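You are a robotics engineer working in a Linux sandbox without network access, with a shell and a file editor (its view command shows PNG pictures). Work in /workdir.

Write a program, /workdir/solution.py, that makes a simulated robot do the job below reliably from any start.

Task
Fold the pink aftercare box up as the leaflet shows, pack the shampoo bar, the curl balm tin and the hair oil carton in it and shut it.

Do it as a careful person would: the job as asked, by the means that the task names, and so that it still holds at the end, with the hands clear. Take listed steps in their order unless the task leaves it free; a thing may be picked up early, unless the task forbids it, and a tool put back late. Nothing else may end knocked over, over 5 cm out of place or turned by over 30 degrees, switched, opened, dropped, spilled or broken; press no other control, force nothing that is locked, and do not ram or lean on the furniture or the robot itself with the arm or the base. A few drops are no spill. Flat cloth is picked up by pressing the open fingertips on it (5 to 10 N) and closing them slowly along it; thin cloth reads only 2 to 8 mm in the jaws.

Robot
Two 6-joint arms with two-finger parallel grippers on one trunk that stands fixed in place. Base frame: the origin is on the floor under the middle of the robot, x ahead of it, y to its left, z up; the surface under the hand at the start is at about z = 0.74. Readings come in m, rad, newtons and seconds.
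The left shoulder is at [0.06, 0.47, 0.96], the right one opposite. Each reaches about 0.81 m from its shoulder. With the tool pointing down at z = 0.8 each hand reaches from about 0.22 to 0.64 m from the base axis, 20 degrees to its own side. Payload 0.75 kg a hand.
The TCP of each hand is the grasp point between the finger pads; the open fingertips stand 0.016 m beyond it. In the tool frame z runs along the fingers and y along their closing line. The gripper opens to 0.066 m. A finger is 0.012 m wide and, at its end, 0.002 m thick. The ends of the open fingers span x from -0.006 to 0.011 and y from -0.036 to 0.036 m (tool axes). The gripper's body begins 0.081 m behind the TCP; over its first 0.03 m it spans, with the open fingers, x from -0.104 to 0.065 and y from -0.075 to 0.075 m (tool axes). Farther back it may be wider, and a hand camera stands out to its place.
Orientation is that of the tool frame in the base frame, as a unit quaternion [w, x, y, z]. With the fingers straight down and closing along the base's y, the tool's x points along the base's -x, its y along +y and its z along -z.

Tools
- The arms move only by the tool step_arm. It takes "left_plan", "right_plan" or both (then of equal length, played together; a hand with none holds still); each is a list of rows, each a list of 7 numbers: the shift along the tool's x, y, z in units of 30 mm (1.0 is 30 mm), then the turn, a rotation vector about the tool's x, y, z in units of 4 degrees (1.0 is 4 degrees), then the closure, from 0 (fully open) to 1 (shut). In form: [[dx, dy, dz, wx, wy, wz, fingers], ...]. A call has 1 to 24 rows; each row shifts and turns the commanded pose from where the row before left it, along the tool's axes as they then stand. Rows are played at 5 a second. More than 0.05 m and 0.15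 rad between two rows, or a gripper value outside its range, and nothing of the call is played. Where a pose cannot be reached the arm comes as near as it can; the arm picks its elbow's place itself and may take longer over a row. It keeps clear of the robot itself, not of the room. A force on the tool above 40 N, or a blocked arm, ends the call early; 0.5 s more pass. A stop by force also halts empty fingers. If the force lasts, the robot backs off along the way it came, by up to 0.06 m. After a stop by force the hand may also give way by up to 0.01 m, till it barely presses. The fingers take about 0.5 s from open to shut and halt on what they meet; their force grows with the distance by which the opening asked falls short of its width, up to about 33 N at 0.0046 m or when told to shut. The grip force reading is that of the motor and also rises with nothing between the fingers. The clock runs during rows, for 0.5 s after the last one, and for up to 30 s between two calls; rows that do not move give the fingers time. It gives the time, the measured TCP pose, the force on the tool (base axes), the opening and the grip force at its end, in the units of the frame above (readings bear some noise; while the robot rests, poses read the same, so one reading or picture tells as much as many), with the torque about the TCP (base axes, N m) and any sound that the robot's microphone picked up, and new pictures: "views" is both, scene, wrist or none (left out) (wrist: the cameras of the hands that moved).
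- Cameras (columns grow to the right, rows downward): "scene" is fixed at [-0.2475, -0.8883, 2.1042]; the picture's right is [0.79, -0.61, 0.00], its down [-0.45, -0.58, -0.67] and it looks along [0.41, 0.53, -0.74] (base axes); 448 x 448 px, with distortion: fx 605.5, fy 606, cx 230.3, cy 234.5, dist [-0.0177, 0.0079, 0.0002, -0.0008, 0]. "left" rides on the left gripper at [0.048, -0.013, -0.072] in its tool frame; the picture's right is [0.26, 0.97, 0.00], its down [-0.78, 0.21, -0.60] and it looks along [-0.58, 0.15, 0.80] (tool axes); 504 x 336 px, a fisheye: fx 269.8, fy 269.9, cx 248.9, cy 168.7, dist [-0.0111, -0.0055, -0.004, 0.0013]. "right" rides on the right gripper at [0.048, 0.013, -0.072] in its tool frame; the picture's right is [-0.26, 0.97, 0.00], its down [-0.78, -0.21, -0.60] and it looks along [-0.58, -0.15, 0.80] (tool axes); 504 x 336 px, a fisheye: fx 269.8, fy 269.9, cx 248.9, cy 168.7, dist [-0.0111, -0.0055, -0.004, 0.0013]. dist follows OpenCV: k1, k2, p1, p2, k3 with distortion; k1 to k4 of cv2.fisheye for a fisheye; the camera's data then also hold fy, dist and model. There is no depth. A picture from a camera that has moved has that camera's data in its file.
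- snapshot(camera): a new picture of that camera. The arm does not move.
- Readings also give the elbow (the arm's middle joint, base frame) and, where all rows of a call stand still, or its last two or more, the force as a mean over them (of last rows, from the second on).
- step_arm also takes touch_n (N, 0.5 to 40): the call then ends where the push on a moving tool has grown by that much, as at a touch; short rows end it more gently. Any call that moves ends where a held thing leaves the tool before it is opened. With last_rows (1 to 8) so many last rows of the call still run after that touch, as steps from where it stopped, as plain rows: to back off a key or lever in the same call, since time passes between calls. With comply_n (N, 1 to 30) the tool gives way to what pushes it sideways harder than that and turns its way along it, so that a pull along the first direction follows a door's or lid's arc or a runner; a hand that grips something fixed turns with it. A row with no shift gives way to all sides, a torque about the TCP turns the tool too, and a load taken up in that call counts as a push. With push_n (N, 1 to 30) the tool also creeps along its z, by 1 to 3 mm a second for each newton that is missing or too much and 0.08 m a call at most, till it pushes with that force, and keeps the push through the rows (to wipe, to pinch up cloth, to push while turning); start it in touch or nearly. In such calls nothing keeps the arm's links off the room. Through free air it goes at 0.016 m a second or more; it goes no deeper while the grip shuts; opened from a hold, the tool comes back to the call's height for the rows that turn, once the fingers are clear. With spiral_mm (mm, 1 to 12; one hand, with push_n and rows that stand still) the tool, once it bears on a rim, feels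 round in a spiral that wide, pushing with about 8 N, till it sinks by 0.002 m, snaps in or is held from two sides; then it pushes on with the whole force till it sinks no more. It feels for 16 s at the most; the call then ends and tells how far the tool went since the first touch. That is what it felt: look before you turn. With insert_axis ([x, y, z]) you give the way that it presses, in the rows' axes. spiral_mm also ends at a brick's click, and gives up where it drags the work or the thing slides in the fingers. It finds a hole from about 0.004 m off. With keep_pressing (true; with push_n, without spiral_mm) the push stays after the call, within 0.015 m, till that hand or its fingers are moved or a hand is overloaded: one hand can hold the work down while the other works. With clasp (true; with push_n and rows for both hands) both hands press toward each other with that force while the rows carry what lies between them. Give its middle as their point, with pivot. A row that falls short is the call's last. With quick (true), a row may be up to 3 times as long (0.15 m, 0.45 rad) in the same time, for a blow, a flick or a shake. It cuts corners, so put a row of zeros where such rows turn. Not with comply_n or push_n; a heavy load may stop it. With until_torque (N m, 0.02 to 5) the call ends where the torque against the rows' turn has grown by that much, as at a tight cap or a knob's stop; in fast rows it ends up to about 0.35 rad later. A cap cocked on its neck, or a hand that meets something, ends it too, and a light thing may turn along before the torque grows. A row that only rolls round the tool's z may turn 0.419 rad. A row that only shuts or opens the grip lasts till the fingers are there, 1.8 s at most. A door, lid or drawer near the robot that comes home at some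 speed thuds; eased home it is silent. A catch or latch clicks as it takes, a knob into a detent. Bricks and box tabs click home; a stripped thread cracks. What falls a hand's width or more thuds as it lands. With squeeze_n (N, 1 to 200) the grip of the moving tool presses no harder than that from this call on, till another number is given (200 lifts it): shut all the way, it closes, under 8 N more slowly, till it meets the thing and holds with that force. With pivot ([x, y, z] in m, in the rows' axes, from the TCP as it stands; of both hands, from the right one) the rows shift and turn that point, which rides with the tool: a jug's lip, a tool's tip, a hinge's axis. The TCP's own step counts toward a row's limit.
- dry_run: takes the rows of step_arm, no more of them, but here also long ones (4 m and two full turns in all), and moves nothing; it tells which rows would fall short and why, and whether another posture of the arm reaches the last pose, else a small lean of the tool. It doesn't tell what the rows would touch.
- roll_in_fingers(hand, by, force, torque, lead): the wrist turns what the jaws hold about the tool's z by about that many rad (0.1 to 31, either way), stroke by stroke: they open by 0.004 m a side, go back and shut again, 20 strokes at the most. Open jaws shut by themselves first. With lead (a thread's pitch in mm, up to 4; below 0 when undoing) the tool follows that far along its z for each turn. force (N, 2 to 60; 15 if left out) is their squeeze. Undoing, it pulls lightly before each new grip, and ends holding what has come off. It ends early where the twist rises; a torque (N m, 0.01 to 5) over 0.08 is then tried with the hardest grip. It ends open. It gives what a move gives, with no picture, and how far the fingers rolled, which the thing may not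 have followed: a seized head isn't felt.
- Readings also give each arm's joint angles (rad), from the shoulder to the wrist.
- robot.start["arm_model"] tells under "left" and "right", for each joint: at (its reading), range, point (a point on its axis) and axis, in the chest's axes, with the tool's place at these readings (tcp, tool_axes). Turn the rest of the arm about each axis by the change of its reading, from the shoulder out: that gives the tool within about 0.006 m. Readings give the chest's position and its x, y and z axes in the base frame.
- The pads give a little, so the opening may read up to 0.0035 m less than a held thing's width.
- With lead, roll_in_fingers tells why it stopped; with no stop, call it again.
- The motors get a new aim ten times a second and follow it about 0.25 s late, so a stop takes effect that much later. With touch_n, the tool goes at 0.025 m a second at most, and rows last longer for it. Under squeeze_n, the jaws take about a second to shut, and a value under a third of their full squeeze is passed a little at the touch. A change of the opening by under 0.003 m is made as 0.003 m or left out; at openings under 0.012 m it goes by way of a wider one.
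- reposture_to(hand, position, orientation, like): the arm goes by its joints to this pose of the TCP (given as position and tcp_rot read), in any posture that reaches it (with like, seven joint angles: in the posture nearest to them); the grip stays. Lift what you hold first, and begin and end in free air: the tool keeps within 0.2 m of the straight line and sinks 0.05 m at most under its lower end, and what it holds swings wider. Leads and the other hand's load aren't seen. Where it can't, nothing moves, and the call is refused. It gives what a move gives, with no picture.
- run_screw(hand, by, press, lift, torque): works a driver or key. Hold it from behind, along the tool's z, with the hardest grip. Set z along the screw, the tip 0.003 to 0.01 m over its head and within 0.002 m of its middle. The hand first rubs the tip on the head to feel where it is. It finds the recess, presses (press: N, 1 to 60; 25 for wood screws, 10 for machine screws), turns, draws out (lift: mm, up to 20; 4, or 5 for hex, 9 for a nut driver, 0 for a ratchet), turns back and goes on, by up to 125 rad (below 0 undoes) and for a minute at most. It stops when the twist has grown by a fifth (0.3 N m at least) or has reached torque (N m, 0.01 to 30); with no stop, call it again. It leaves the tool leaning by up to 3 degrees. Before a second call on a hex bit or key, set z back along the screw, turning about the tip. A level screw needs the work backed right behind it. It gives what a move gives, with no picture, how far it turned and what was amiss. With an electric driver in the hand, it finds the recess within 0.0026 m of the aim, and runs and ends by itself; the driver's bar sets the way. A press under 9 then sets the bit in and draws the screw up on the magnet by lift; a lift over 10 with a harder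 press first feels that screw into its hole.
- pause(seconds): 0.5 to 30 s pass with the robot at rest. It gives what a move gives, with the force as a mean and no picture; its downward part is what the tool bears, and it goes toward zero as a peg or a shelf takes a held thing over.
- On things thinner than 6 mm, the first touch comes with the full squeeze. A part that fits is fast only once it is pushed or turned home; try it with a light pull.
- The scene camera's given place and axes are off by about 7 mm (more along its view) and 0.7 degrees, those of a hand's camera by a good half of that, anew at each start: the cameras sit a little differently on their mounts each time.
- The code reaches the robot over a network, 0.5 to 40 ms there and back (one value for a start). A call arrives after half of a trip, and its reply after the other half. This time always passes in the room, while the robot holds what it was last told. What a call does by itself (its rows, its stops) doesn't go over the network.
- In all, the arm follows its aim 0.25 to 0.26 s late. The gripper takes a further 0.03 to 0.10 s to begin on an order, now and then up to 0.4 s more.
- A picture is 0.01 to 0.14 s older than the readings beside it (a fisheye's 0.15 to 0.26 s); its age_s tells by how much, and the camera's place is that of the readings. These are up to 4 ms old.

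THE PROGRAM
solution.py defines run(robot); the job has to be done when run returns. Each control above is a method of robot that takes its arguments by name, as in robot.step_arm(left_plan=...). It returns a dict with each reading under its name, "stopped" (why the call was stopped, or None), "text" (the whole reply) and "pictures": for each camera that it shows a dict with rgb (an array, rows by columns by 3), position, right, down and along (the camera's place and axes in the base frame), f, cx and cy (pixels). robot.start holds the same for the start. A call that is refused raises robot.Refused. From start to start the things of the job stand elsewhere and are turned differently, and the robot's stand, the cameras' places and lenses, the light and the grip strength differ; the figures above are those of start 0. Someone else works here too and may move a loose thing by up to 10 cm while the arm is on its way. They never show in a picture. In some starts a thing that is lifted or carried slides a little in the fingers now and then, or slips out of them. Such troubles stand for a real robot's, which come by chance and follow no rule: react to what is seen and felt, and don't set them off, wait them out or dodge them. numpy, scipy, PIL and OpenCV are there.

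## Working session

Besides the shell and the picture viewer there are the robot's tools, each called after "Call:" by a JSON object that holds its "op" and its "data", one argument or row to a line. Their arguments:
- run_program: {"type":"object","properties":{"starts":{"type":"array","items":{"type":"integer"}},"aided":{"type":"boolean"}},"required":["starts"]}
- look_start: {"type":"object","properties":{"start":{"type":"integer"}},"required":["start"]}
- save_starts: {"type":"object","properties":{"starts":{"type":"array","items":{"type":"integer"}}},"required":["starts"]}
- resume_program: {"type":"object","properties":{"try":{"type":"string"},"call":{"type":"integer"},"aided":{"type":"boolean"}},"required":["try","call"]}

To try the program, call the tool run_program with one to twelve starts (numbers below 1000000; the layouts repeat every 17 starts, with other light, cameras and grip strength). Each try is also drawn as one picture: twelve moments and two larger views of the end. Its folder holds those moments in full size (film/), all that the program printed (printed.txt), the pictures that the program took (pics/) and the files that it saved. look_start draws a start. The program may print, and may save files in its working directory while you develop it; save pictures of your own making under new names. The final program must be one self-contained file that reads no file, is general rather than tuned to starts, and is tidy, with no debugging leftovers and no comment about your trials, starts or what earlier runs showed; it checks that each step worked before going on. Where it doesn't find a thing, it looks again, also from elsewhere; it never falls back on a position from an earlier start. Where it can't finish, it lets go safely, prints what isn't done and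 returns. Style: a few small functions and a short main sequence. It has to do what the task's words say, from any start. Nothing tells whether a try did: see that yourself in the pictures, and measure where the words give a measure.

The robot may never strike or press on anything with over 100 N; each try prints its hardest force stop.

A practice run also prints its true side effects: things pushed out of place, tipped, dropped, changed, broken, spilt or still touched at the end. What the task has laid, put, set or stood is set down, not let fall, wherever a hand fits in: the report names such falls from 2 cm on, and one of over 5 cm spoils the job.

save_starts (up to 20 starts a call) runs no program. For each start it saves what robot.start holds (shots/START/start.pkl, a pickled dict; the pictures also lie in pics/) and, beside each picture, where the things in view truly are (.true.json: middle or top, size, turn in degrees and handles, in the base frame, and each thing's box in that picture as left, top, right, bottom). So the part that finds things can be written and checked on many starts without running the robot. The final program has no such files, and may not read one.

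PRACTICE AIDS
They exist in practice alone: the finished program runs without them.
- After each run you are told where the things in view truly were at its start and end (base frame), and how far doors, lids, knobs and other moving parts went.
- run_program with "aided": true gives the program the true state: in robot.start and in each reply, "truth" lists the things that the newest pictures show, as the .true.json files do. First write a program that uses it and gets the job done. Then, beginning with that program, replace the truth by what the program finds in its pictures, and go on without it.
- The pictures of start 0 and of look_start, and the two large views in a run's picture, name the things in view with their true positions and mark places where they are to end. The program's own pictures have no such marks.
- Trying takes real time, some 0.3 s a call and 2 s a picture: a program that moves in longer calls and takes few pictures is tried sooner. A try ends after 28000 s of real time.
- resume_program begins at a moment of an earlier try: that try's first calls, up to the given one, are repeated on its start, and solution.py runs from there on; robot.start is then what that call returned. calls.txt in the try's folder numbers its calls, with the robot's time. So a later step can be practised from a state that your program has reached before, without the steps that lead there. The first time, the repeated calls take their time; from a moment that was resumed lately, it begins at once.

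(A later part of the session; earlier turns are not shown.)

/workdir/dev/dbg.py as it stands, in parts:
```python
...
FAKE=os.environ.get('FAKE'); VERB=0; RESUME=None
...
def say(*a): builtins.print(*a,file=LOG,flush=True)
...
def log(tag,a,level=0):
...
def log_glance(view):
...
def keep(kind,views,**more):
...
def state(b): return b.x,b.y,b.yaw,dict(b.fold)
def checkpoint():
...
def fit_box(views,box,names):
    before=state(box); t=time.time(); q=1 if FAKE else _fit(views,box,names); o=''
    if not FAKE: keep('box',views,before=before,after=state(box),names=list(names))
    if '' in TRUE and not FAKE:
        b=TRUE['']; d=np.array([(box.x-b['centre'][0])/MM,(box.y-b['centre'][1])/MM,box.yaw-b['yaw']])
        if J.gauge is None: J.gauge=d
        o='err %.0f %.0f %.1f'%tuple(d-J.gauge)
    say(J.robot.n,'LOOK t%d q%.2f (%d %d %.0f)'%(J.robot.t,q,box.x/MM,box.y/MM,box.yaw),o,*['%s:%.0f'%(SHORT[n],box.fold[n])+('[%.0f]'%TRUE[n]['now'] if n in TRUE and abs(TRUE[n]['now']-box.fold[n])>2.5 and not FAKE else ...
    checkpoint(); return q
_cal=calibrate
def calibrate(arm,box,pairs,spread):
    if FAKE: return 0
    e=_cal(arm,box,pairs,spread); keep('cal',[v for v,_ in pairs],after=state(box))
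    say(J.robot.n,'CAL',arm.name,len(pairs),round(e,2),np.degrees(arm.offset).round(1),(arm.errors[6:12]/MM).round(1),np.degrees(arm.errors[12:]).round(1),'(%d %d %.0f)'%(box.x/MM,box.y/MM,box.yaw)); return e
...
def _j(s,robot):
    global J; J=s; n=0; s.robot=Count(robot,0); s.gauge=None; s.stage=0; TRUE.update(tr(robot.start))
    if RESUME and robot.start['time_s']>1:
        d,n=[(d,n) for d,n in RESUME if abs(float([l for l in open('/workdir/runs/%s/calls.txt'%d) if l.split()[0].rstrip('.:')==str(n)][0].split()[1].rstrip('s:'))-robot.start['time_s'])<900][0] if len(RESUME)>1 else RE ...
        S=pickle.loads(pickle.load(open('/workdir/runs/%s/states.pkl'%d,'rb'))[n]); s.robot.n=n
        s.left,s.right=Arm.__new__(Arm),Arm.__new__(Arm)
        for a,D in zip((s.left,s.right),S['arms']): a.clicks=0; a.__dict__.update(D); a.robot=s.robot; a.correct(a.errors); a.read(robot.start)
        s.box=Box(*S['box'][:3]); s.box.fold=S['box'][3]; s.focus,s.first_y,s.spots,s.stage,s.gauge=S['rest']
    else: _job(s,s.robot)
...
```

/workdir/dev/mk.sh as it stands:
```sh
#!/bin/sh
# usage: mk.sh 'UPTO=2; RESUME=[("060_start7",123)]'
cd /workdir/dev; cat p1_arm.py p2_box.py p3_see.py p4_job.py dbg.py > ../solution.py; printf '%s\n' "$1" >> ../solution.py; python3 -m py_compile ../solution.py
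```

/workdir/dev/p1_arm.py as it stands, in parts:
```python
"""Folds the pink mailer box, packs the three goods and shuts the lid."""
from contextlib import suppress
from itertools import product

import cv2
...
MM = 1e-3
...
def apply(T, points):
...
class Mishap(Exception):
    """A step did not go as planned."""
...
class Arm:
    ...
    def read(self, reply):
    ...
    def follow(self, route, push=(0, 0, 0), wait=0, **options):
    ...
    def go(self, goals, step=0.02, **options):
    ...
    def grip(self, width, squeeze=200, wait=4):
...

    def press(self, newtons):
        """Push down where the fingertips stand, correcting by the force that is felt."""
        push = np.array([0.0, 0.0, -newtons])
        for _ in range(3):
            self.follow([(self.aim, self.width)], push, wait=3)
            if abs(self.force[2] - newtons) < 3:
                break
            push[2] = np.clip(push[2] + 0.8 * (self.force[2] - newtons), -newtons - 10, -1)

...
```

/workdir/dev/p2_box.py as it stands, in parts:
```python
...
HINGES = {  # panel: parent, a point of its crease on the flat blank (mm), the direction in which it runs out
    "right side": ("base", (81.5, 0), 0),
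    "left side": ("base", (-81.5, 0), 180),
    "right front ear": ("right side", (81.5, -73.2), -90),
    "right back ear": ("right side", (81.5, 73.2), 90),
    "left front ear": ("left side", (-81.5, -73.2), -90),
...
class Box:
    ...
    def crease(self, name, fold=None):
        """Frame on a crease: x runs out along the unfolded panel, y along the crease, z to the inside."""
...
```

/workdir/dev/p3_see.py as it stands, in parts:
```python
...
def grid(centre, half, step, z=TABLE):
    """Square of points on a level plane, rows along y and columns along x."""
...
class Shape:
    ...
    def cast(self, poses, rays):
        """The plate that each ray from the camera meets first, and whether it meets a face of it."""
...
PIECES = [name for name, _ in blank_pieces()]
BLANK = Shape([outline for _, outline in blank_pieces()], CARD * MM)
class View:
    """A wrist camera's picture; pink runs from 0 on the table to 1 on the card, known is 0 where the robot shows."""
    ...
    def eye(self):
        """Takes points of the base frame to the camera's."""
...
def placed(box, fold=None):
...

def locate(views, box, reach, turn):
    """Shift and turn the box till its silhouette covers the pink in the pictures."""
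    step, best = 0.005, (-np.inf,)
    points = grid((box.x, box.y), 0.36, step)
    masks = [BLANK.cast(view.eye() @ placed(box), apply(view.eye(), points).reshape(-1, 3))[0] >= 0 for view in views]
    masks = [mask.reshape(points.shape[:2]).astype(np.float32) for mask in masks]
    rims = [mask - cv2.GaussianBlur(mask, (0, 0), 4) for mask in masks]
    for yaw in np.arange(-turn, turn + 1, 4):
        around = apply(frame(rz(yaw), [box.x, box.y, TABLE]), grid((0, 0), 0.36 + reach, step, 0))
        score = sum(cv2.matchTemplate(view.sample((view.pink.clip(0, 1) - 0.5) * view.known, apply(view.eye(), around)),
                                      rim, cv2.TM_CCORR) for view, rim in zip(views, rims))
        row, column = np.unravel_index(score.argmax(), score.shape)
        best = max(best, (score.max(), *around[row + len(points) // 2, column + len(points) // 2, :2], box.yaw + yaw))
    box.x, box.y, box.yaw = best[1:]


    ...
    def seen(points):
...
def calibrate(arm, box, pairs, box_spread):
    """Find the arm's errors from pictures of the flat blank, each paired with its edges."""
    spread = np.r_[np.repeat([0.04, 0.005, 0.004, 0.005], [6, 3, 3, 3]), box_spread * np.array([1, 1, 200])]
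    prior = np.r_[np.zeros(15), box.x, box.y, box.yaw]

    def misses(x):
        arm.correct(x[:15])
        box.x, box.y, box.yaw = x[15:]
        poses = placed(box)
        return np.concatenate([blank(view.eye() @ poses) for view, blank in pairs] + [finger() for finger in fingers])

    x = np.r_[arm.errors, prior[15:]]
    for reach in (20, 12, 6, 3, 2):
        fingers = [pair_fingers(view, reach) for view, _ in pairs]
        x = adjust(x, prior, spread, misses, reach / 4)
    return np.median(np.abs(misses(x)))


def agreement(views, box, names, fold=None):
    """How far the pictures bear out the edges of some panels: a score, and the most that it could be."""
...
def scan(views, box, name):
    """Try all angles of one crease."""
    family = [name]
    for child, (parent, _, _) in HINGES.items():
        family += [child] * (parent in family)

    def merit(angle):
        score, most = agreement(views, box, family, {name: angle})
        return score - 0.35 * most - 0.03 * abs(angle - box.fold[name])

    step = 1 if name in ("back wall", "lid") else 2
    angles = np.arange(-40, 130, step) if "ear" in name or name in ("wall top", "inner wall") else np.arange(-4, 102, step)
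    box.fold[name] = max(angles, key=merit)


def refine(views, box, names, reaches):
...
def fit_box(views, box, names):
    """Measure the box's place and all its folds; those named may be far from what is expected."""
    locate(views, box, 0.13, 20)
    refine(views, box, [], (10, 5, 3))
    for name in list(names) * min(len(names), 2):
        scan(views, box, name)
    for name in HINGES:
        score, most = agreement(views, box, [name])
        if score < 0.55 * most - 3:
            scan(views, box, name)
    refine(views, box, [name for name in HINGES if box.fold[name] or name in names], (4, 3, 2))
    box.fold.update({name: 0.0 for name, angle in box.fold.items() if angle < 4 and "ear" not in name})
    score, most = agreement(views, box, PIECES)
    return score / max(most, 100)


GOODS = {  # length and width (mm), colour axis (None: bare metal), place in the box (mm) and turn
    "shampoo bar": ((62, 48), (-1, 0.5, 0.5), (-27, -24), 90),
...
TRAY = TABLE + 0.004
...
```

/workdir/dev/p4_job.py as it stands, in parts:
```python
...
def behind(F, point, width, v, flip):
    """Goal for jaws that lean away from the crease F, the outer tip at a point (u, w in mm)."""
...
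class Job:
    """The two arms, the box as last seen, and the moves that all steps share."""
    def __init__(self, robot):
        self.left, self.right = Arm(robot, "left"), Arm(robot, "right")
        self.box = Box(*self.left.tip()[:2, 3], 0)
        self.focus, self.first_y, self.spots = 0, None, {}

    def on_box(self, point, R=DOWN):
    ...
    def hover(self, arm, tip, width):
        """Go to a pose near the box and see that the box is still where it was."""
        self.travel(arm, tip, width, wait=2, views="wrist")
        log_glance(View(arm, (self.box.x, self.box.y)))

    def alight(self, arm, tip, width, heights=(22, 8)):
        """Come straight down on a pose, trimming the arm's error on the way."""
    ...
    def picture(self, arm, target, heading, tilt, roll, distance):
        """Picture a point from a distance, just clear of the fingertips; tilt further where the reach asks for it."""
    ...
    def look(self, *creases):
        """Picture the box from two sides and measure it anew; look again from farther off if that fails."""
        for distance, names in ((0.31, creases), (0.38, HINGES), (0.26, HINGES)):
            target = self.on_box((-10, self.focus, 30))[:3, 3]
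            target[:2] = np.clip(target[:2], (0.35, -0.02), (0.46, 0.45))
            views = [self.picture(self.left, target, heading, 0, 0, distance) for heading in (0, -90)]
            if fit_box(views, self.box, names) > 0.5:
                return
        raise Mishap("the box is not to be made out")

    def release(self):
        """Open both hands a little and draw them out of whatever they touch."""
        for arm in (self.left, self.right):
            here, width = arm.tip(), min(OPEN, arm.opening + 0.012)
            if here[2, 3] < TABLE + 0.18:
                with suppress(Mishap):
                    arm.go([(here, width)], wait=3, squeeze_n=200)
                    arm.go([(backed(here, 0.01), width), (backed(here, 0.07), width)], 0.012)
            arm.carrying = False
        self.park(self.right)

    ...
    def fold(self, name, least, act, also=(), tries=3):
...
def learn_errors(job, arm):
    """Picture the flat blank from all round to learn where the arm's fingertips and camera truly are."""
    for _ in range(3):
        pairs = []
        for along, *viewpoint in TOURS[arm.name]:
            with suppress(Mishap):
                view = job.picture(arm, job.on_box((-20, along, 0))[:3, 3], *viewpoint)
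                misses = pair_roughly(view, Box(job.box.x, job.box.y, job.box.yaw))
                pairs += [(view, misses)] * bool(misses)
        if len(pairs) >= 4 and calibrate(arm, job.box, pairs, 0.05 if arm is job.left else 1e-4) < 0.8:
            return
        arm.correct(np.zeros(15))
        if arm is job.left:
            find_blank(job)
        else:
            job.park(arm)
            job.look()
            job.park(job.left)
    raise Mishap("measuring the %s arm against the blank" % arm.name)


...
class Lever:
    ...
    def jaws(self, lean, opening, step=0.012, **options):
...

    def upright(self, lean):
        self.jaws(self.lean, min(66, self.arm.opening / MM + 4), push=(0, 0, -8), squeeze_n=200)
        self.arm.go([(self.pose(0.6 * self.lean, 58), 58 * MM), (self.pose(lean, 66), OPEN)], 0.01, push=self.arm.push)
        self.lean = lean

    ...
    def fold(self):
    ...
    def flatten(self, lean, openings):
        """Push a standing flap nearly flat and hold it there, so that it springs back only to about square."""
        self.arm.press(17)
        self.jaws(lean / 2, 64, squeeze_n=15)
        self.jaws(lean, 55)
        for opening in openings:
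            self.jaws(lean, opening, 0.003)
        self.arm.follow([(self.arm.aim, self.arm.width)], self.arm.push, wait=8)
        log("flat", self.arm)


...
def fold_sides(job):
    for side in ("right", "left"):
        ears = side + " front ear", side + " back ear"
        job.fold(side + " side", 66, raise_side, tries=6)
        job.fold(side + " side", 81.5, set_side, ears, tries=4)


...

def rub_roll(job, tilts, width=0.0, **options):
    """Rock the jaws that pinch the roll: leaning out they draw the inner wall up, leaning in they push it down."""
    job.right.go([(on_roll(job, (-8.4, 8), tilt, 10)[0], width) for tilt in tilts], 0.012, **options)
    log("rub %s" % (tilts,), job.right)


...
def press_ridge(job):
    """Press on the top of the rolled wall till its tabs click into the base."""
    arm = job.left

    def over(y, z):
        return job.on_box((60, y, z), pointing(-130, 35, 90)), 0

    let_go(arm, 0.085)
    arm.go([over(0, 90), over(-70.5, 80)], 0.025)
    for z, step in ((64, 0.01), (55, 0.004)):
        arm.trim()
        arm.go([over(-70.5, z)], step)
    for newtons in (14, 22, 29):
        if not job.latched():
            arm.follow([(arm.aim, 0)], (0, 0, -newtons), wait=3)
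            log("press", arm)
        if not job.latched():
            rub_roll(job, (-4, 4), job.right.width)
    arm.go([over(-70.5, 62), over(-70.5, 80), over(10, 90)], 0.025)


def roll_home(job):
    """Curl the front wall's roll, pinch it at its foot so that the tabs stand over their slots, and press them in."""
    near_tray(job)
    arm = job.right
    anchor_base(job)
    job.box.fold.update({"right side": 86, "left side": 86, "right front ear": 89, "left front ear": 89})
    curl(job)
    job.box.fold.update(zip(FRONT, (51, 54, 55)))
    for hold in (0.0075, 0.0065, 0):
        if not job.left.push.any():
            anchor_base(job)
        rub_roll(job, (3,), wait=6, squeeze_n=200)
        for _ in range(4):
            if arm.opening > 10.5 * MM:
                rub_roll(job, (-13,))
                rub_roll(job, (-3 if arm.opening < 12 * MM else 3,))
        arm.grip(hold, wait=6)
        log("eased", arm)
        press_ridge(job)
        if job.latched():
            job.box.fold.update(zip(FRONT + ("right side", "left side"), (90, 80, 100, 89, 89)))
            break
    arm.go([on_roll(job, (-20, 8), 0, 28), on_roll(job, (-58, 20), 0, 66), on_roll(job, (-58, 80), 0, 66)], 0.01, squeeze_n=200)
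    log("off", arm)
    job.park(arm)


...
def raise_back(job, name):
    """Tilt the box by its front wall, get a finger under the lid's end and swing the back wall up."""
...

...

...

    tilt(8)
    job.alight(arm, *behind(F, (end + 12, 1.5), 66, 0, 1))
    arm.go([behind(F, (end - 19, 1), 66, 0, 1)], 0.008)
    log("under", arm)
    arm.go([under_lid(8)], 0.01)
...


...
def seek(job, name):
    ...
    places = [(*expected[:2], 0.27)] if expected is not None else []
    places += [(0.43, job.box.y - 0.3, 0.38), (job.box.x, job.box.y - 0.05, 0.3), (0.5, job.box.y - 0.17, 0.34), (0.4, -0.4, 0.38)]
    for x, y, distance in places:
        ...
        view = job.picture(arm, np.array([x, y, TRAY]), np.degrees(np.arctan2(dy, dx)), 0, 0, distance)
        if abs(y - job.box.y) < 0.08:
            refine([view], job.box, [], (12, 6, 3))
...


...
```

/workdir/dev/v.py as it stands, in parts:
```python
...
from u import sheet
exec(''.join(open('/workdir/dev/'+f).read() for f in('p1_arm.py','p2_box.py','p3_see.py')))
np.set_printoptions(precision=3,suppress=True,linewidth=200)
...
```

```bash
cd /workdir/dev && python3 - <<'E'
s=open('p3_see.py').read()
a=s.index('def locate'); b=s.index('    for yaw in np.arange(-turn')
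s=s[:a]+'''def family(*names):
    """Some panels and all that hang on them."""
    names = list(names)
    for child, (parent, _, _) in HINGES.items():
        names += [child] * (parent in names)
    return names


def locate(views, box, reach, turn, unsure=()):
    """Shift and turn the box till its silhouette covers the pink in the pictures; unsure creases do not count."""
    step, best, rims = 0.005, (-np.inf,), []
    points, loose = grid((box.x, box.y), 0.36, step), np.r_[np.isin(PIECES, family(*unsure)), False]
    for view in views:
        rays = apply(view.eye(), points).reshape(-1, 3)
        met, lower = [BLANK.cast(view.eye() @ placed(box, {name: share * box.fold[name] for name in unsure}), rays)[0]
                      .reshape(points.shape[:2]) for share in (1, 0.4)]
        mask, doubt = np.float32(met >= 0), cv2.dilate(np.float32(loose[met] | loose[lower]), np.ones((7, 7)))
        rims.append((mask - cv2.GaussianBlur(mask, (0, 0), 4)) * (1 - 0.8 * doubt))
'''+s[b:]
s=s.replace('''    family = [name]
    for child, (parent, _, _) in HINGES.items():
        family += [child] * (parent in family)

    def merit(angle):
        score, most = agreement(views, box, family, {name: angle})''','''    def merit(angle):
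        score, most = agreement(views, box, family(name), {name: angle})''')
s=s.replace('''    """Try all angles of one crease."""
    def''','''    """Try all angles of one crease."""

    def''')
s=s.replace("locate(views, box, 0.13, 20)","locate(views, box, 0.13, 20, names if len(names) < len(HINGES) else ())")
open('p3_see.py','w').write(s)
E
(python3 bench.py 066_start4 066_start8 > /tmp/b1.txt &  python3 bench.py 066_start3 066_start1 067 > /tmp/b2.txt; wait); cat /tmp/b1.txt /tmp/b2.txt | cut -c1-170 | awk '{q=substr($3,2); if (q<0.88 || $6>2 || $6<-2 || $7>3 || $7<-3) print}'
```

```text
066_start4 486 q0.82 2.8s err 2 1 0.4 rfe:46[88] lfe:115[88] fw:50[51] wt:80[55] iw:100[56]
066_start4 490 q0.64 10.2s err 5 -32 0.0 rsi:88[84] lsi:77[82] rfe:84[88] rbe:-3[90] lfe:84[88] lbe:9[90] fw:93[51] wt:30[55] iw:106[56] bw:33[-0] rlw:98[0] llw:78[0] lf:
066_start4 522 q0.21 2.7s err 5 -100 4.1 rsi:100[84] lsi:76[82] rfe:84[88] rbe:5[88] lfe:96[89] lbe:7[90] fw:100[51] wt:30[56] iw:106[54] bw:31[-0] li:4[0] rlw:100[0] llw
066_start4 553 q0.52 1.8s err 4 -32 0.1 rsi:89[84] lsi:77[82] rfe:84[88] rbe:-4[88] lfe:84[89] lbe:6[90] fw:92[51] wt:30[56] iw:106[56] bw:33[-0] li:16[0] rlw:100[0] llw:
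066_start8 492 q0.60 10.9s err 2 -26 -0.1 rsi:86[83] lsi:80[84] rfe:77[88] rbe:16[90] lfe:80[88] lbe:8[91] fw:90[51] wt:59[55] iw:0[48] bw:7[-0] rlw:92[0] llw:78[0]
066_start8 522 q0.58 2.5s err -0 -26 -0.4 rfe:78[88] rbe:24[90] lfe:79[90] lbe:7[91] fw:90[50] wt:60[55] iw:21[47] bw:6[-0] rlw:92[0] llw:78[0]
066_start8 553 q0.62 2.1s err -4 -25 1.0 rfe:78[88] rbe:61[89] lfe:79[89] lbe:7[90] fw:89[51] wt:61[55] iw:20[46] bw:6[-0] rlw:92[0] llw:17[0]
066_start3 92 q0.94 1.1s err 6 7 1.5
066_start3 117 q0.94 1.0s err 6 6 1.4
066_start3 149 q0.93 0.9s err 7 7 1.7
066_start3 196 q0.93 1.2s err 6 7 1.2 rsi:37[38]
066_start3 218 q0.92 1.1s err 6 7 2.0 rsi:71[73]
066_start3 240 q0.91 2.1s err 6 6 1.6 rsi:77[79] rfe:-1[-1] rbe:-2[-1]
066_start3 261 q0.88 2.6s err 7 6 2.1 rsi:80[81] rfe:-0[-1] rbe:-1[-1] lbe:5[0]
066_start3 273 q0.94 0.8s err 7 8 2.1
066_start3 295 q0.92 2.6s err 7 7 1.3 rsi:81[83] rfe:1[0] rbe:0[0]
066_start3 316 q0.90 2.4s err 6 7 1.4 rsi:82[84] rfe:0[-0] rbe:-1[-0]
066_start3 328 q0.92 1.0s err 6 8 2.1
066_start3 375 q0.91 0.9s err 7 8 2.0 lsi:66[66]
066_start3 396 q0.94 1.1s err 7 10 1.5 lsi:77[76]
066_start3 408 q0.92 1.3s err 6 7 1.5
066_start3 429 q0.92 2.5s err 6 8 1.5 lsi:87[87] lfe:-22[-23] lbe:-23[-23]
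066_start3 449 q0.92 1.2s err 7 8 1.4 rfe:88[87]
066_start3 462 q0.91 1.2s err 7 8 1.8 rbe:90[90]
066_start3 477 q0.93 1.2s err 7 8 1.5
066_start3 496 q0.92 1.3s err 7 8 1.4 lfe:90[89]
066_start3 509 q0.90 1.1s err 7 8 1.6 lbe:91[91]
066_start3 538 q0.92 2.3s err 6 8 1.2 wt:10[7] iw:0[9]
066_start3 566 q0.94 2.6s err 7 8 1.2 fw:47[46] wt:17[16] iw:5[11]
066_start3 579 q0.93 0.8s err 10 8 1.6 iw:7[11]
066_start3 619 q0.81 2.0s err 11 7 2.2 fw:48[51] wt:78[55] iw:20[42]
066_start3 623 q0.64 9.7s err 10 -18 2.0 rfe:76[87] rbe:38[90] lfe:78[89] lbe:0[91] fw:88[51] wt:76[55] iw:124[42] rlw:96[0] llw:78[0] lf:26[0]
066_start3 652 q0.64 2.5s err 8 -18 1.2 rfe:77[86] rbe:40[90] lfe:92[88] lbe:1[91] fw:88[51] wt:83[55] iw:119[42] rlw:96[0] llw:80[0] lf:24[0]
066_start3 683 q0.66 2.2s err 7 -17 1.0 rsi:82[84] rfe:77[87] rbe:60[89] lbe:1[91] fw:86[51] wt:83[55] iw:119[42] rlw:96[0] llw:80[0] lf:24[0]
066_start1 518 q0.82 4.6s err -1 -1 -0.2 wt:79[82] bw:35[34] li:0[0] rlw:0[0] llw:0[0] lf:0[1]
066_start1 531 q0.65 3.9s err -2 -1 -1.2 wt:79[82] bw:35[34] li:0[-2] rlw:78[79] lf:0[-3]
066_start1 544 q0.72 3.3s err -3 -1 -0.4 wt:78[82] bw:34[34] li:0[-2] llw:81[79] lf:0[-4]
066_start1 558 q0.74 3.2s err -2 -2 -1.1 wt:78[82] bw:0[3] li:0[-0] lf:74[73]
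066_start1 579 q0.85 3.1s err -3 -2 -0.8 wt:78[82] bw:0[2] li:0[-0] rlw:91[91]
066_start1 601 q0.83 3.1s err -2 -1 -0.8 wt:78[82] bw:0[2] li:0[-0] llw:92[90]
066_start1 619 q0.86 2.9s err -2 -2 -1.0 wt:78[82] bw:6[6] li:0[-2]
067 574 q0.82 0.8s err -1 -1 -0.4 fw:50[51] iw:63[30]
067 655 q0.67 3.0s err 4 -0 0.7 rsi:72[66] lsi:80[84] rfe:90[82] lfe:110[90] fw:87[13] wt:19[62] iw:49[24]
```

```bash
cd /workdir/runs; grep -v glance 066_start3/log.txt | sed -n 1,150p | cut -c1-175
```

```text
0 STAGE get_ready t0 real 0
16 CAL left 4 0.25 [ 1.4  1.3 -0.8 -6.6  0.3  0.9] [-0.6 -0.4  0.3  2.3  2.6 -4.7] [-0.3 -0.3 -0.3] (440 0 -6)
30 CAL right 6 0.22 [-0.2  0.  -0.3  1.2 -1.  -4. ] [-0.4  5.4 -0.2 -0.3  4.5 -3.9] [-0.3  0.1 -0. ] (440 0 -6)
36 LOOK t59 q0.90 (440 0 -6) err 0 0 0.0 peak 12
  41 l holds 40,181,-2 e-0,1,-5 w 0.0 g 19.5 F2,-2,10 (437 -7 1 y-6 t0)
  47 r holds -43,-149,6 e2,1,3 w 0.0 g 18.1 F-3,-1,12 (437 -7 1 y-6 t0)
  48 l slid -56,340,-1 e1,-5,-4 w 0.0 g 19.4 F6,-4,9 (396 141 1 y1 t0)
  48 r slid -83,-7,5 e26,-16,2 w 0.0 g 18.4 F2,-10,18 (396 141 1 y1 t0)
  49 l slid -61,350,-1 e-4,5,-4 w 0.0 g 18.5 F4,-1,4 (390 151 1 y0 t0)
  49 r slid -92,3,5 e17,-6,2 w 0.0 g 18.0 F4,-12,20 (390 151 1 y0 t0)
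  50 l slid -62,351,-1 e-4,5,-4 w 0.0 g 19.5 F-0,2,2 (390 152 1 y0 t0)
  50 r slid -92,4,5 e17,-5,2 w 0.0 g 18.1 F4,-12,22 (390 152 1 y0 t0)
60 LOOK t94 q0.92 (390 159 0) err -1 1 0.1 peak 25
72 CAL left 6 0.32 [ 0.2  0.8 -0.5 -6.6  0.2  1.2] [-0.1 -0.1  1.6  0.4  1.3 -0.6] [-0.3 -0.1 -0.1] (396 166 2)
86 CAL right 6 0.18 [ 1.2 -0.2 -0.3  1.2 -0.9 -3.9] [21.3  4.  -1.5 -0.2  4.7 -3.9] [-0.3  0.1 -0. ] (396 165 2)
92 LOOK t146 q0.94 (397 165 2) err 6 7 1.5 peak 9
  98 l holds 39,181,3 e-1,1,-0 w 0.0 g 20.2 F-4,1,14 (388 151 1 y0 t0)
  105 r holds -44,-148,6 e1,2,3 w 0.0 g 19.4 F-2,-4,12 (388 151 1 y0 t0)
  106 l slid 34,182,3 e8,-2,0 w 0.0 g 20.1 F8,-2,8 (385 152 1 y0 t0)
  106 r slid -47,-147,6 e22,-4,3 w 0.0 g 18.9 F5,-0,8 (385 152 1 y0 t0)
  107 l slid 26,184,3 e-0,0,-0 w 0.0 g 19.9 F7,-2,9 (373 155 1 y-1 t0)
  107 r slid -65,-144,6 e4,-1,3 w 0.0 g 18.8 F7,2,10 (373 155 1 y-1 t0)
  108 l slid 26,184,3 e-1,0,-0 w 0.0 g 19.5 F6,-1,12 (373 155 1 y-1 t0)
  108 r slid -66,-144,6 e3,-1,3 w 0.0 g 18.8 F5,-2,12 (373 155 1 y-1 t0)
117 LOOK t183 q0.94 (381 169 1) err 6 6 1.4 peak 16
129 CAL left 6 0.33 [ 0.   0.7 -0.3 -6.6  0.1  1.2] [-0.  -0.   2.   0.3  1.2 -0.3] [-0.3 -0.1 -0.1] (381 171 1)
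143 CAL right 6 0.22 [ 1.3 -0.2 -0.2  1.2 -1.  -4.1] [22.4  5.  -1.5 -0.7  4.7 -3.9] [-0.3  0.1 -0.1] (381 171 1)
149 LOOK t235 q0.93 (382 170 1) err 7 7 1.7 peak 8
149 STAGE fold_sides t235 real 192
   158 l caught 102,0,2 e-3,0,-0 w 61.2 g 12.9 F-5,4,24 (374 155 0 y-1 t0)
   159 l rock 14 100,0,10 e-1,-0,0 w 60.0 g 9.8 F-1,1,28 (374 155 0 y-1 t0) rsi:21
   160 l rock 2 101,0,4 e-0,0,0 w 60.8 g 12.3 F-1,1,20 (374 155 0 y-1 t0) rsi:6
   161 l jaws -1 66 103,1,2 e-1,1,0 w 65.6 g 0.0 F-2,2,21 (374 155 0 y-1 t0)
   164 l caught 101,0,2 e-4,0,-0 w 60.8 g 7.0 F-1,2,24 (374 155 0 y-1 t0)
   165 l rock 16 100,0,12 e-1,0,0 w 59.2 g 9.1 F-2,1,27 (374 155 0 y-1 t0) rsi:28
   166 l rock 32 96,0,18 e-0,-0,-0 w 55.2 g 4.7 F-3,1,26 (374 155 0 y-1 t0) rsi:46
   167 l rock 44 95,-1,21 e4,-1,-0 w 49.2 g 4.0 F5,-3,16 (373 155 0 y-1 t0) rsi:56
   168 l jaws 44 53 95,0,22 e4,-0,1 w 51.2 g 0.1 F4,-3,10 (373 155 0 y-1 t0) rsi:24
   173 l caught 99,1,2 e-6,1,-1 w 48.8 g 3.4 F-6,4,24 (370 157 0 y-2 t0)
   174 l rock 16 97,1,10 e2,1,0 w 46.4 g 7.0 F0,0,22 (370 157 0 y-2 t0) rsi:43
   175 l rock 30 96,1,15 e5,1,1 w 41.6 g 6.1 F5,-3,15 (369 157 0 y-1 t0) rsi:56
   176 l rock 42 92,1,18 e6,1,2 w 40.8 g 7.9 F5,-3,18 (369 157 0 y-1 t0) rsi:68
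   177 l jaws 42 30 92,1,18 e9,1,5 w 40.8 g 9.1 F3,-0,19 (368 157 0 y-1 t0)
   178 l jaws 42 44 93,1,20 e5,1,2 w 46.4 g 4.6 F2,-0,14 (368 157 0 y-1 t0) rsi:54
   182 l caught 98,1,2 e-7,1,-1 w 42.8 g 2.6 F-6,4,23 (367 157 0 y-2 t0) rsi:33
   183 l rock 16 96,0,9 e4,-0,0 w 38.4 g 7.4 F6,-4,18 (368 157 0 y-2 t0) rsi:49
   184 l rock 30 93,0,14 e6,-0,2 w 37.6 g 7.3 F3,-3,22 (368 157 0 y-2 t0) rsi:64
   185 l rock 42 89,0,17 e5,-0,2 w 36.8 g 7.6 F4,-1,20 (368 157 0 y-2 t0) rsi:77
   186 l jaws 42 26 89,0,17 e8,-0,5 w 36.8 g 9.9 F4,-3,21 (368 157 0 y-2 t0)
   187 l jaws 42 40 90,0,19 e3,0,2 w 41.6 g 3.3 F3,-2,12 (365 157 0 y-1 t0) rsi:66
   189 l jaws 0 66 106,1,3 e1,1,0 w 64.4 g 0.1 F-2,2,12 (365 158 0 y-1 t0) rsi:38
  191 l off 103,1,59 e-1,1,-5 w 66.0 g 0.0 F1,0,-3 (363 159 1 y-1 t0)
196 LOOK t322 q0.93 (372 173 1) err 6 7 1.2 rsi:37 peak 30
   204 l caught 90,0,3 e-5,0,-0 w 53.2 g 5.3 F-8,4,22 (364 159 0 y-2 t0) rsi:43
   205 l rock 16 84,0,10 e-2,-0,-0 w 43.6 g 1.8 F-3,3,26 (364 158 0 y-2 t0) rsi:72
   206 l rock 30 77,0,12 e-1,-0,-1 w 31.6 g 0.0 F-4,1,23 (364 158 0 y-2 t0) rsi:98
   207 l rock 42 71,-1,11 e-1,-1,-1 w 19.6 g 0.1 F1,-0,18 (364 158 0 y-2 t0) rsi:121
208 STOP stopped in row 4 (left hand): the held thing left the tool; the commanded pose is now the measured one
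209 STOP stopped in row 1 (left hand): the held thing left the tool; the commanded pose is now the measured one
   210 l jaws 42 9 70,0,8 e4,0,2 w 10.0 g 1.7 F3,-0,12 (363 159 0 y-2 t0) rsi:133
   211 l jaws 42 14 70,1,9 e2,1,1 w 13.6 g 0.1 F1,0,7 (362 159 0 y-2 t0) rsi:125
  213 l off 99,-3,65 e3,-3,1 w 64.8 g 0.0 F1,-1,-3 (359 160 1 y-2 t0) rsi:73
218 LOOK t356 q0.92 (368 174 0) err 6 7 2.0 rsi:71 peak 27
   227 l jaws 17 64 71,0,13 e0,0,1 w 65.2 g 0.3 F-3,4,20 (360 159 0 y-2 t0) rsi:75
   228 l jaws 34 55 64,-1,19 e1,-1,1 w 54.4 g 0.0 F-3,4,17 (361 158 0 y-2 t0) rsi:99
   229 l jaws 34 26 58,1,12 e8,1,2 w 26.4 g 0.3 F6,-3,9 (358 159 0 y-2 t0) rsi:125
   230 l jaws 34 19 57,1,11 e9,1,2 w 20.8 g 3.0 F4,-1,10 (356 160 0 y-2 t0) rsi:135
   231 l jaws 34 12 55,2,10 e10,2,3 w 14.8 g 4.6 F5,-3,10 (350 159 0 y-1 t0) rfe:-2 rbe:-2
  232 l flat 55,2,10 e10,2,3 w 14.8 g 5.5 F6,-3,11 (350 159 0 y-1 t0) rsi:137
   233 l jaws 34 18 54,2,10 e6,2,1 w 18.4 g 0.1 F4,-0,12 (349 159 0 y-1 t0) rsi:129
  235 l off 74,3,60 e1,3,-4 w 65.6 g 0.0 F0,-0,-3 (344 161 1 y-1 t0) rsi:79
240 LOOK t387 q0.90 (353 174 1) err 6 6 1.5 rsi:77 rfe:-1 rbe:-2 peak 26
   248 l jaws 17 64 66,-1,14 e0,-1,1 w 65.6 g 0.1 F-2,1,20 (344 161 0 y-1 t0)
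   249 l jaws 34 55 59,-1,20 e1,-1,2 w 56.0 g 0.0 F-2,-0,14 (344 160 0 y-1 t0) rsi:102
   250 l jaws 34 26 53,1,12 e7,1,2 w 26.4 g 0.7 F4,-2,10 (342 161 0 y-1 t0) rsi:135
   251 l jaws 34 19 53,1,13 e10,1,4 w 21.2 g 5.2 F5,-3,12 (342 161 0 y-1 t0) rsi:138 rfe:-4 rbe:-4
   252 l jaws 34 13 51,2,10 e9,2,3 w 16.0 g 5.3 F5,-1,12 (332 165 0 y-3 t0)
  253 l flat 50,2,10 e9,2,3 w 16.0 g 5.9 F4,-1,13 (332 165 0 y-3 t0) rfe:-6 rbe:-6
   254 l jaws 34 20 51,3,10 e7,3,1 w 19.2 g 0.0 F4,-2,13 (332 165 0 y-3 t0) rsi:132 rfe:-1 rbe:-1
  256 l off 69,2,62 e1,2,-2 w 65.6 g 0.0 F1,0,-4 (326 166 1 y-4 t0) rsi:81
261 LOOK t417 q0.88 (336 179 -2) err 7 6 2.1 rsi:80 rfe:-0 rbe:-1 peak 28
  268 l carried 82,2,29 e1,2,0 w 2.4 g 15.6 F-6,4,2 (380 155 2 y-2 t0) rsi:89
273 LOOK t439 q0.94 (390 170 0) err 7 8 2.1 peak 8
   282 l jaws 17 64 67,-1,13 e1,-1,1 w 66.0 g 0.0 F-4,3,20 (383 153 0 y-2 t0) rsi:81
   283 l jaws 34 55 61,-2,19 e2,-2,1 w 54.0 g 0.2 F-2,0,16 (385 152 0 y-2 t0) rsi:106
   284 l jaws 34 26 55,0,12 e9,0,2 w 27.2 g 2.7 F6,-3,8 (382 153 0 y-2 t0) rsi:135
   285 l jaws 34 19 54,0,13 e11,0,5 w 20.8 g 4.8 F3,-1,10 (379 153 0 y-1 t0) rsi:138 rfe:-4 rbe:-4
   286 l jaws 34 13 54,0,13 e13,-0,6 w 15.6 g 4.9 F6,-2,13 (376 154 0 y-2 t0) rfe:-7 rbe:-7
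  287 l flat 53,0,12 e12,0,5 w 16.0 g 5.2 F5,-2,12 (376 154 0 y-2 t0) rsi:141 rfe:-9 rbe:-9
   288 l jaws 34 20 51,1,11 e8,1,2 w 21.6 g 4.7 F5,-1,13 (375 154 0 y-2 t0)
  290 l off 69,0,59 e0,0,-5 w 64.4 g 0.0 F1,-0,-3 (371 156 1 y-2 t0) rsi:83 rfe:0 rbe:0
295 LOOK t470 q0.92 (381 170 -0) err 7 7 1.3 rsi:81 rfe:1 rbe:0 peak 27
   303 l jaws 17 64 68,-1,13 e2,-1,1 w 64.0 g 0.0 F-1,1,18 (371 155 0 y-2 t0)
   304 l jaws 34 55 60,-1,19 e2,-1,1 w 54.0 g 0.0 F-2,0,17 (372 155 0 y-2 t0) rsi:102
   305 l jaws 34 26 54,-1,12 e8,-1,2 w 26.8 g 2.8 F5,-3,11 (371 155 0 y-2 t0) rsi:136 rfe:-2 rbe:-2
   306 l jaws 34 19 54,-1,12 e10,-1,4 w 21.6 g 6.2 F7,-3,13 (370 155 0 y-2 t0) rsi:139 rfe:-5 rbe:-5
   307 l jaws 34 13 52,-1,11 e11,-1,5 w 16.4 g 6.3 F7,-3,13 (364 158 0 y-4 t0) rfe:-8 rbe:-8
  308 l flat 51,-1,11 e10,-1,4 w 16.4 g 6.3 F8,-2,12 (364 158 0 y-4 t0) rsi:141 rfe:-10 rbe:-11
   309 l jaws 34 20 51,0,11 e7,-0,2 w 20.8 g 1.7 F3,-1,10 (364 158 0 y-4 t0) rsi:138 rfe:-8 rbe:-8
  311 l off 72,-1,62 e4,-1,-2 w 66.0 g 0.1 F-0,-1,-3 (359 158 1 y-4 t0) rsi:84 rfe:-0 rbe:-0
316 LOOK t501 q0.90 (368 172 -2) err 6 7 1.4 rsi:82 rfe:0 rbe:-1 peak 24
  323 l carried 81,0,29 e-0,0,1 w 2.4 g 15.7 F-6,4,2 (379 154 2 y-2 t1) rsi:89
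328 LOOK t522 q0.92 (389 169 0) err 6 8 2.1 peak 8
   337 l caught -102,1,3 e3,1,1 w 57.2 g 12.3 F-1,3,19 (379 154 0 y-2 t0) rsi:84
   338 l rock 14 -101,1,11 e-1,1,1 w 56.4 g 10.4 F-6,5,20 (379 154 0 y-2 t0) lsi:19
   339 l rock 2 -102,1,5 e-2,1,1 w 56.8 g 11.8 F-5,4,24 (379 154 0 y-2 t0) lsi:5
   340 l jaws -1 62 -104,0,3 e-1,-0,1 w 64.8 g 0.1 F-4,3,24 (381 153 0 y-2 t0)
   344 l caught -100,0,3 e3,-0,1 w 57.2 g 7.4 F-1,1,18 (381 153 0 y-2 t0)
   345 l rock 16 -98,0,12 e1,0,1 w 56.0 g 9.6 F-2,2,16 (381 153 0 y-2 t0) lsi:25
   346 l rock 32 -96,1,18 e-1,1,1 w 52.4 g 6.7 F-5,4,20 (381 153 0 y-2 t0) lsi:43
   347 l rock 44 -93,1,22 e-3,1,1 w 48.8 g 5.9 F-8,4,20 (381 153 0 y-2 t0) lsi:55
   348 l jaws 44 52 -94,1,22 e-3,1,1 w 49.6 g 0.0 F-6,4,18 (381 153 0 y-2 t0) lsi:24
   352 l caught -100,-2,4 e5,-2,1 w 48.4 g 0.9 F-0,2,15 (382 151 0 y-2 t0)
   353 l rock 16 -97,-1,11 e-3,-1,1 w 45.6 g 7.6 F-6,4,21 (381 151 0 y-2 t0) lsi:42
   354 l rock 30 -95,-1,16 e-4,-1,2 w 44.0 g 6.6 F-6,3,20 (381 151 0 y-2 t0) lsi:57
   355 l rock 42 -93,-1,19 e-6,-1,2 w 41.2 g 7.9 F-8,4,20 (382 151 0 y-2 t0) lsi:68
   356 l jaws 42 31 -94,-1,19 e-10,-1,6 w 40.8 g 9.4 F-12,10,28 (382 151 0 y-2 t0)
   357 l jaws 42 44 -93,-3,21 e-4,-3,3 w 42.4 g 17.7 F-7,6,24 (384 151 0 y-1 t0) lsi:59
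   362 l caught -100,-2,4 e5,-2,1 w 42.0 g 1.6 F2,0,13 (381 151 0 y-2 t0) lsi:34
   363 l rock 16 -96,-1,9 e-5,-1,1 w 34.0 g 1.2 F-5,3,16 (381 152 0 y-2 t0) lsi:58
364 STOP stopped in row 5 (left hand): the held thing left the tool; the commanded pose is now the measured one
   365 l rock 30 -90,0,11 e-5,-0,0 w 25.2 g 0.0 F-5,4,12 (379 152 0 y-2 t0) lsi:86
   366 l rock 42 -82,-1,11 e-2,-1,0 w 17.2 g 0.1 F-8,5,10 (383 152 0 y-2 t0) lsi:107
   367 l jaws 42 7 -75,0,7 e-1,-0,1 w 5.6 g 0.1 F-8,6,12 (385 152 0 y-2 t0) lsi:122
   368 l jaws 42 9 -76,0,8 e-0,-0,1 w 8.0 g 0.1 F-7,5,10 (385 152 0 y-2 t0) lsi:119
  370 l off -102,-3,65 e3,-3,1 w 65.6 g 0.1 F0,-0,-4 (391 151 1 y-2 t0) lsi:66
375 LOOK t608 q0.91 (401 166 0) err 7 8 2.0 lsi:66 peak 33
   383 l jaws 20 54 -74,2,13 e0,2,1 w 53.2 g 0.2 F-3,2,20 (390 151 0 y-2 t0) lsi:80
   384 l jaws 42 34 -62,2,15 e-0,2,1 w 32.0 g 0.1 F-5,1,20 (390 151 0 y-2 t0) lsi:120
   385 l jaws 42 22 -60,3,11 e-3,3,1 w 20.8 g 0.1 F-5,3,24 (390 151 0 y-2 t0) lsi:135 lfe:-2 lbe:-2
   386 l jaws 42 10 -59,3,10 e-6,3,4 w 17.2 g 7.6 F-13,10,28 (390 151 0 y-2 t0) lsi:142 lfe:-15 lbe:-15
387 STOP stopped in row 1 (left hand): the force on the tool passed its limit at 43 N (the readings are from after the 
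387 PRINT folding the left side - stopped in row 1 (left hand): the force on the tool passed its limit at 43 N (the readings are from after the stop); the commanded pose is no
396 LOOK t636 q0.84 (441 167 3) err 10 11 2.1 rsi:85 lsi:73[76] rfe:4[-0] lfe:-6[-1] peak 32
  403 l carried 82,2,28 e1,2,-1 w 2.4 g 15.6 F6,-5,1 (381 154 0 y-1 t0) rsi:90 lsi:76 lfe:-1 lbe:-1
408 LOOK t657 q0.92 (391 168 1) err 7 7 1.5 rsi:82 lsi:76 rfe:1 lfe:-2 peak 9
   416 l jaws 17 64 -66,1,13 e0,1,1 w 65.6 g 0.1 F-2,2,15 (381 154 0 y-1 t0) rsi:84 lsi:79
   417 l jaws 34 55 -58,1,19 e1,1,0 w 53.6 g 0.0 F-3,1,18 (380 154 0 y-1 t0) lsi:104
   418 l jaws 34 26 -52,2,12 e-6,2,2 w 27.2 g 4.2 F-9,5,22 (380 154 0 y-1 t0) lsi:139 lfe:-8 lbe:-8
   419 l jaws 34 19 -52,2,11 e-9,2,3 w 22.0 g 8.6 F-11,8,26 (380 154 0 y-1 t0) lsi:145 lfe:-22 lbe:-22
   420 l jaws 34 13 -51,1,10 e-10,1,4 w 18.4 g 10.4 F-12,8,28 (382 153 0 y-1 t0) lsi:149 lfe:-28 lbe:-28
  421 l flat -51,1,9 e-9,1,3 w 17.2 g 7.9 F-11,7,26 (382 153 0 y-1 t0) lsi:153 lfe:-52 lbe:-51
   422 l jaws 34 21 -50,0,10 e-5,0,1 w 21.6 g 0.7 F-2,1,19 (384 152 0 y-1 t0) lsi:145 lfe:-28 lbe:-28
  424 l off -69,0,62 e-0,-0,-2 w 66.0 g 0.1 F-1,0,-4 (389 152 1 y-1 t0) lsi:87 lfe:-23 lbe:-23
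429 LOOK t687 q0.92 (398 167 1) err 6 8 1.5 lsi:87 lfe:-23 lbe:-23 peak 31
429 STAGE fold_ears t687 real 641
  435 r holds -60,-166,6 e-0,3,0 w 0.0 g 18.9 F-4,-6,8 (390 156 1 y-1 t0)
  440 l pinched 83,-117,33 e0,2,-4 w 2.4 g 15.4 F-6,6,1 (388 158 1 y0 t0) rsi:88 rfe:1
  442 l turned 75,-25,34 e4,3,-2 w 2.4 g 15.8 F-5,5,1 (401 153 2 y-4 t1) rsi:90 rfe:160 fw:-3
449 LOOK t727 q0.92 (408 170 -1) err 7 8 1.4 rfe:88 peak 19
```

```bash
cd /workdir/dev && python3 - <<'E'
s=open('p4_job.py').read()
def rep(a,b,n=1):
    global s
    assert s.count(a)>=1,a
    s=s.replace(a,b)
rep('''        self.focus, self.first_y, self.spots = 0, None, {}
''','''        self.focus, self.first_y, self.spots, self.doubted = 0, None, {}, np.zeros(2)
''')
rep('''        log_glance(View(arm, (self.box.x, self.box.y)))
''','''        place = np.array([self.box.x, self.box.y])
        if not (self.left.push.any() or self.right.push.any()) and np.linalg.norm(place - self.doubted) > 0.004:
            if has_moved(View(arm, place), deepcopy(self.box)):
                self.doubted = place
                raise Mishap("the box is no longer where it was")
''')
rep('''            if fit_box(views, self.box, names) > 0.5:
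                return
''','''            box, seen = self.box, deepcopy(self.box)
            quality = fit_box(views, seen, names)
            surprises = sum(abs(seen.fold[name] - box.fold[name]) > 25 for name in HINGES if name not in creases)
            if quality - 0.08 * surprises > 0.5:
                box.x, box.y, box.yaw = seen.x, seen.y, seen.yaw
                box.fold.update(seen.fold)
                return
''')
rep('''    def upright(self, lean):
        self.jaws(self.lean, min(66, self.arm.opening / MM + 4), push=(0, 0, -8), squeeze_n=200)
''','''    def upright(self, lean):
        self.arm.follow([(self.arm.aim, self.arm.width)], (0, 0, -8))
        self.jaws(self.lean, min(66, self.arm.opening / MM + 4), squeeze_n=200)
''')
rep('''        self.arm.follow([(self.arm.aim, self.arm.width)], self.arm.push, wait=8)
        log("flat", self.arm)
''','''        self.arm.press(19, self.arm.push[2])
        self.arm.follow([(self.arm.aim, self.arm.width)], self.arm.push, wait=4)
        log("flat", self.arm)
''')
rep('''        job.fold(side + " side", 81.5, set_side, ears, tries=4)
''','''        with suppress(Mishap):
            job.fold(side + " side", 81, set_side, ears, tries=2)
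        job.fold(side + " side", 78, set_side, ears)
''')
rep('''    job.alight(arm, *behind(F, (end + 12, 1.5), 66, 0, 1))
    arm.go([behind(F, (end - 19, 1), 66, 0, 1)], 0.008)
''','''    job.alight(arm, *behind(F, (end + 12, 9), 66, 0, 1), heights=(10,))
    arm.go([behind(F, (end - 19, 9), 66, 0, 1)], 0.008)
''')
a=s.index('    places += [(0.43'); b=s.index('        if abs(y - job.box.y) < 0.08')
s=s[:a]+'''    places += [(x, job.first_y - dy, 0.36) for dy in (0.34, 0.47, 0.21) for x in (0.35, 0.5)]
    for x, y, distance in places[:3] + [(job.box.x - 0.02, job.box.y - 0.03, 0.3)] + places[3:]:
        dx, dy = [x, y] - arm.points[0][:2]
        try:
            view = job.picture(arm, np.array([x, y, TRAY]), np.degrees(np.arctan2(dy, dx)), 0, 0, distance)
        except OutOfReach:
            continue
'''+s[b:]
rep('''    for hold in (0.0075, 0.0065, 0):
''','''    for _ in range(3):
''')
rep('''        arm.grip(hold, wait=6)
        log("eased", arm)
''','')
rep('''def rub_roll(job, tilts, width=0.0, **options):''','''def rub_roll(job, tilts, **options):''')
rep('''tilt, 10)[0], width) for tilt''','''tilt, 10)[0], 0) for tilt''')
rep('''rub_roll(job, (-4, 4), job.right.width)''','''rub_roll(job, (-4, 4))''')
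open('p4_job.py','w').write(s)

s=open('p1_arm.py').read()
rep('''    def press(self, newtons):
        """Push down where the fingertips stand, correcting by the force that is felt."""
        push = np.array([0.0, 0.0, -newtons])''','''    def press(self, newtons, first=None):
        """Push down where the fingertips stand, correcting by the force that is felt."""
        push = np.array([0.0, 0.0, first or -newtons])''')
rep('''from contextlib import suppress
''','''from contextlib import suppress
from copy import deepcopy
''')
open('p1_arm.py','w').write(s)

s=open('p3_see.py').read()
rep('''GOODS = {''','''def has_moved(view, box):
    """Whether a picture speaks against the box being where it is thought to be."""
    x, y = box.x, box.y
    refine([view], box, [], (8, 4, 2))
    score, most = agreement([view], box, PIECES)
    return score < 0.4 * most - 5 or np.hypot(box.x - x, box.y - y) > 0.007


GOODS = {''')
rep('''np.repeat([0.04, 0.005, 0.004, 0.005], [6, 3, 3, 3])''','''np.repeat([0.04, 0.015, 0.005, 0.004, 0.005], [6, 1, 2, 3, 3])''')
open('p3_see.py','w').write(s)

s=open('dbg.py').read()
rep('''_cal=calibrate''','''_moved=has_moved
def has_moved(view,box):
    if FAKE: return False
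    keep('glance',[view],after=state(box)); x,y=box.x,box.y; r=_moved(view,box); sc,most=agreement([view],box,PIECES)
    say('' if r else ' ',J.robot.n,view.arm.name[0],'glance %.2f of %d by %.0f %.0f'%(sc/max(most,1),most,(box.x-x)/MM,(box.y-y)/MM),'MOVED'*int(r)); return r
_look=Job.look
def look(s,*c): _look(s,*c); checkpoint()
Job.look=look
_cal=calibrate''')
rep("    checkpoint(); return q","    return q")
rep("s.gauge=None; s.stage=0;","s.gauge=None; s.stage=0; s.doubted=np.zeros(2);")
rep("    e=_cal(arm,box,pairs,spread);","    if arm is J.left: J.gauge=None\n    e=_cal(arm,box,pairs,spread);")
open('dbg.py','w').write(s)
E
./mk.sh ''; for n in 1 9 3; do FAST=1 python3 fake.py $n | tail -5; done;  ./mk.sh 'RESUME=[("066_start1",601)]'; grep -n "STAGE" ../runs/066_start1/log.txt
```

```text
ok 632 calls 1108 s
ok 633 calls 1105 s
ok 633 calls 1109 s
1:0 STAGE get_ready t0 real 0
19:93 STAGE fold_sides t151 real 117
112:281 STAGE fold_ears t468 real 432
136:362 STAGE fold_front t637 real 619
198:494 STAGE fold_lid t864 real 863
248:653 STAGE pack t1156 real 1278
```

Call:
{"op": "resume_program", "data": {
  "try": "066_start1",
  "call": 601,
  "aided": true
}}

```text
start 1: the program ran to its end; ended at 1345 s after 159 calls; force stops 0; side effects: none; picture: runs/069_start1/film.png
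truly, at the start (base frame, m): pink aftercare box middle [0.371, 0.029, 0.741], turned 13.0 degrees; shampoo bar middle [0.289, -0.333, 0.754], turned -64.0 degrees; pink aftercare box inside top [0.37, 0.031, 0.743], turned 13.0 degrees; curl balm tin middle [0.361, -0.303, 0.754], turned -76.0 degrees; hair oil carton middle [0.429, -0.275, 0.754], turned -71.0 degrees; pink aftercare box left side middle [0.267, 0.005, 0.741], turned to -0.0 degrees (shut 90.0, open 0.0); pink aftercare box left front ear middle [0.291, -0.094, 0.741], turned to -0.0 degrees (shut 90.0, open 0.0); pink aftercare box left back ear middle [0.244, 0.103, 0.741], turned to 0.0 degrees (shut 90.0, open 0.0); pink aftercare box front wall middle [0.394, -0.069, 0.741], turned to -0.0 degrees (shut 90.0, open 0.0); pink aftercare box wall top middle [0.4, -0.096, 0.741], turned to -0.0 degrees (shut 90.0, open 0.0); pink aftercare box back wall middle [0.348, 0.128, 0.741], turned to -0.0 degrees (shut 90.0, open 0.0); pink aftercare box inner wall middle [0.406, -0.123, 0.741], turned to 0.0 degrees (shut 90.0, open 0.0); pink aftercare box right side middle [0.474, 0.054, 0.741], turned to -0.0 degrees (shut 90.0, open 0.0); pink aftercare box right front ear middle [0.497, -0.046, 0.741], turned to -0.0 degrees (shut 90.0, open 0.0); pink aftercare box left lid wing middle [0.232, 0.203, 0.741], turned to 0.0 degrees (shut 90.0, open 0.0); pink aftercare box right back ear middle [0.451, 0.152, 0.741], turned to 0.0 degrees (shut 90.0, open 0.0)
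truly, at the end (base frame, m): pink aftercare box middle [0.366, 0.083, 0.741], turned 2.0 degrees; pink aftercare box inside top [0.366, 0.085, 0.743], turned 2.0 degrees; goods tray middle [0.359, -0.304, 0.745], turned -68.0 degrees; pink aftercare box back wall middle [0.363, 0.161, 0.766], turned to 87.6 degrees (shut 90.0, open 0.0); pink aftercare box lid middle [0.366, 0.09, 0.787], turned to 95.0 degrees (shut 90.0, open 0.0); pink aftercare box left lid wing middle [0.289, 0.085, 0.768], turned to 90.0 degrees (shut 90.0, open 0.0); pink aftercare box left side middle [0.285, 0.08, 0.766], turned to 89.7 degrees (shut 90.0, open 0.0); pink aftercare box right side middle [0.448, 0.087, 0.766], turned to 89.7 degrees (shut 90.0, open 0.0); pink aftercare box wall top middle [0.369, 0.01, 0.791], turned to 81.4 degrees (shut 90.0, open 0.0); pink aftercare box inner wall middle [0.369, 0.014, 0.767], turned to 97.6 degrees (shut 90.0, open 0.0); pink aftercare box front wall middle [0.369, 0.006, 0.766], turned to 89.5 degrees (shut 90.0, open 0.0)
truly, parts that move: pink aftercare box left side turns from 90 (shut) to 0 (open) degrees: -0 at the start, -0 to 147.5 on the way, 89.7 at the end; pink aftercare box left front ear turns from 90 (shut) to 0 (open) degrees: -0 at the start, -25 to 162.2 on the way, 89.6 at the end; pink aftercare box left back ear turns from 90 (shut) to 0 (open) degrees: 0 at the start, -25.3 to 164.7 on the way, 89.7 at the end; pink aftercare box front wall turns from 90 (shut) to 0 (open) degrees: -0 at the start, -4.5 to 90.7 on the way, 89.5 at the end; pink aftercare box wall top turns from 90 (shut) to 0 (open) degrees: -0 at the start, -0.1 to 97.3 on the way, 81.4 at the end; pink aftercare box back wall turns from 90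 (shut) to 0 (open) degrees: -0 at the start, -1.3 to 90.5 on the way, 87.6 at the end; pink aftercare box inner wall turns from 90 (shut) to 0 (open) degrees: 0 at the start, 0 to 107.8 on the way, 97.6 at the end; pink aftercare box right side turns from 90 (shut) to 0 (open) degrees: -0 at the start, -0 to 144.7 on the way, 89.7 at the end
packing the hair oil carton - it is not between the fingers
```

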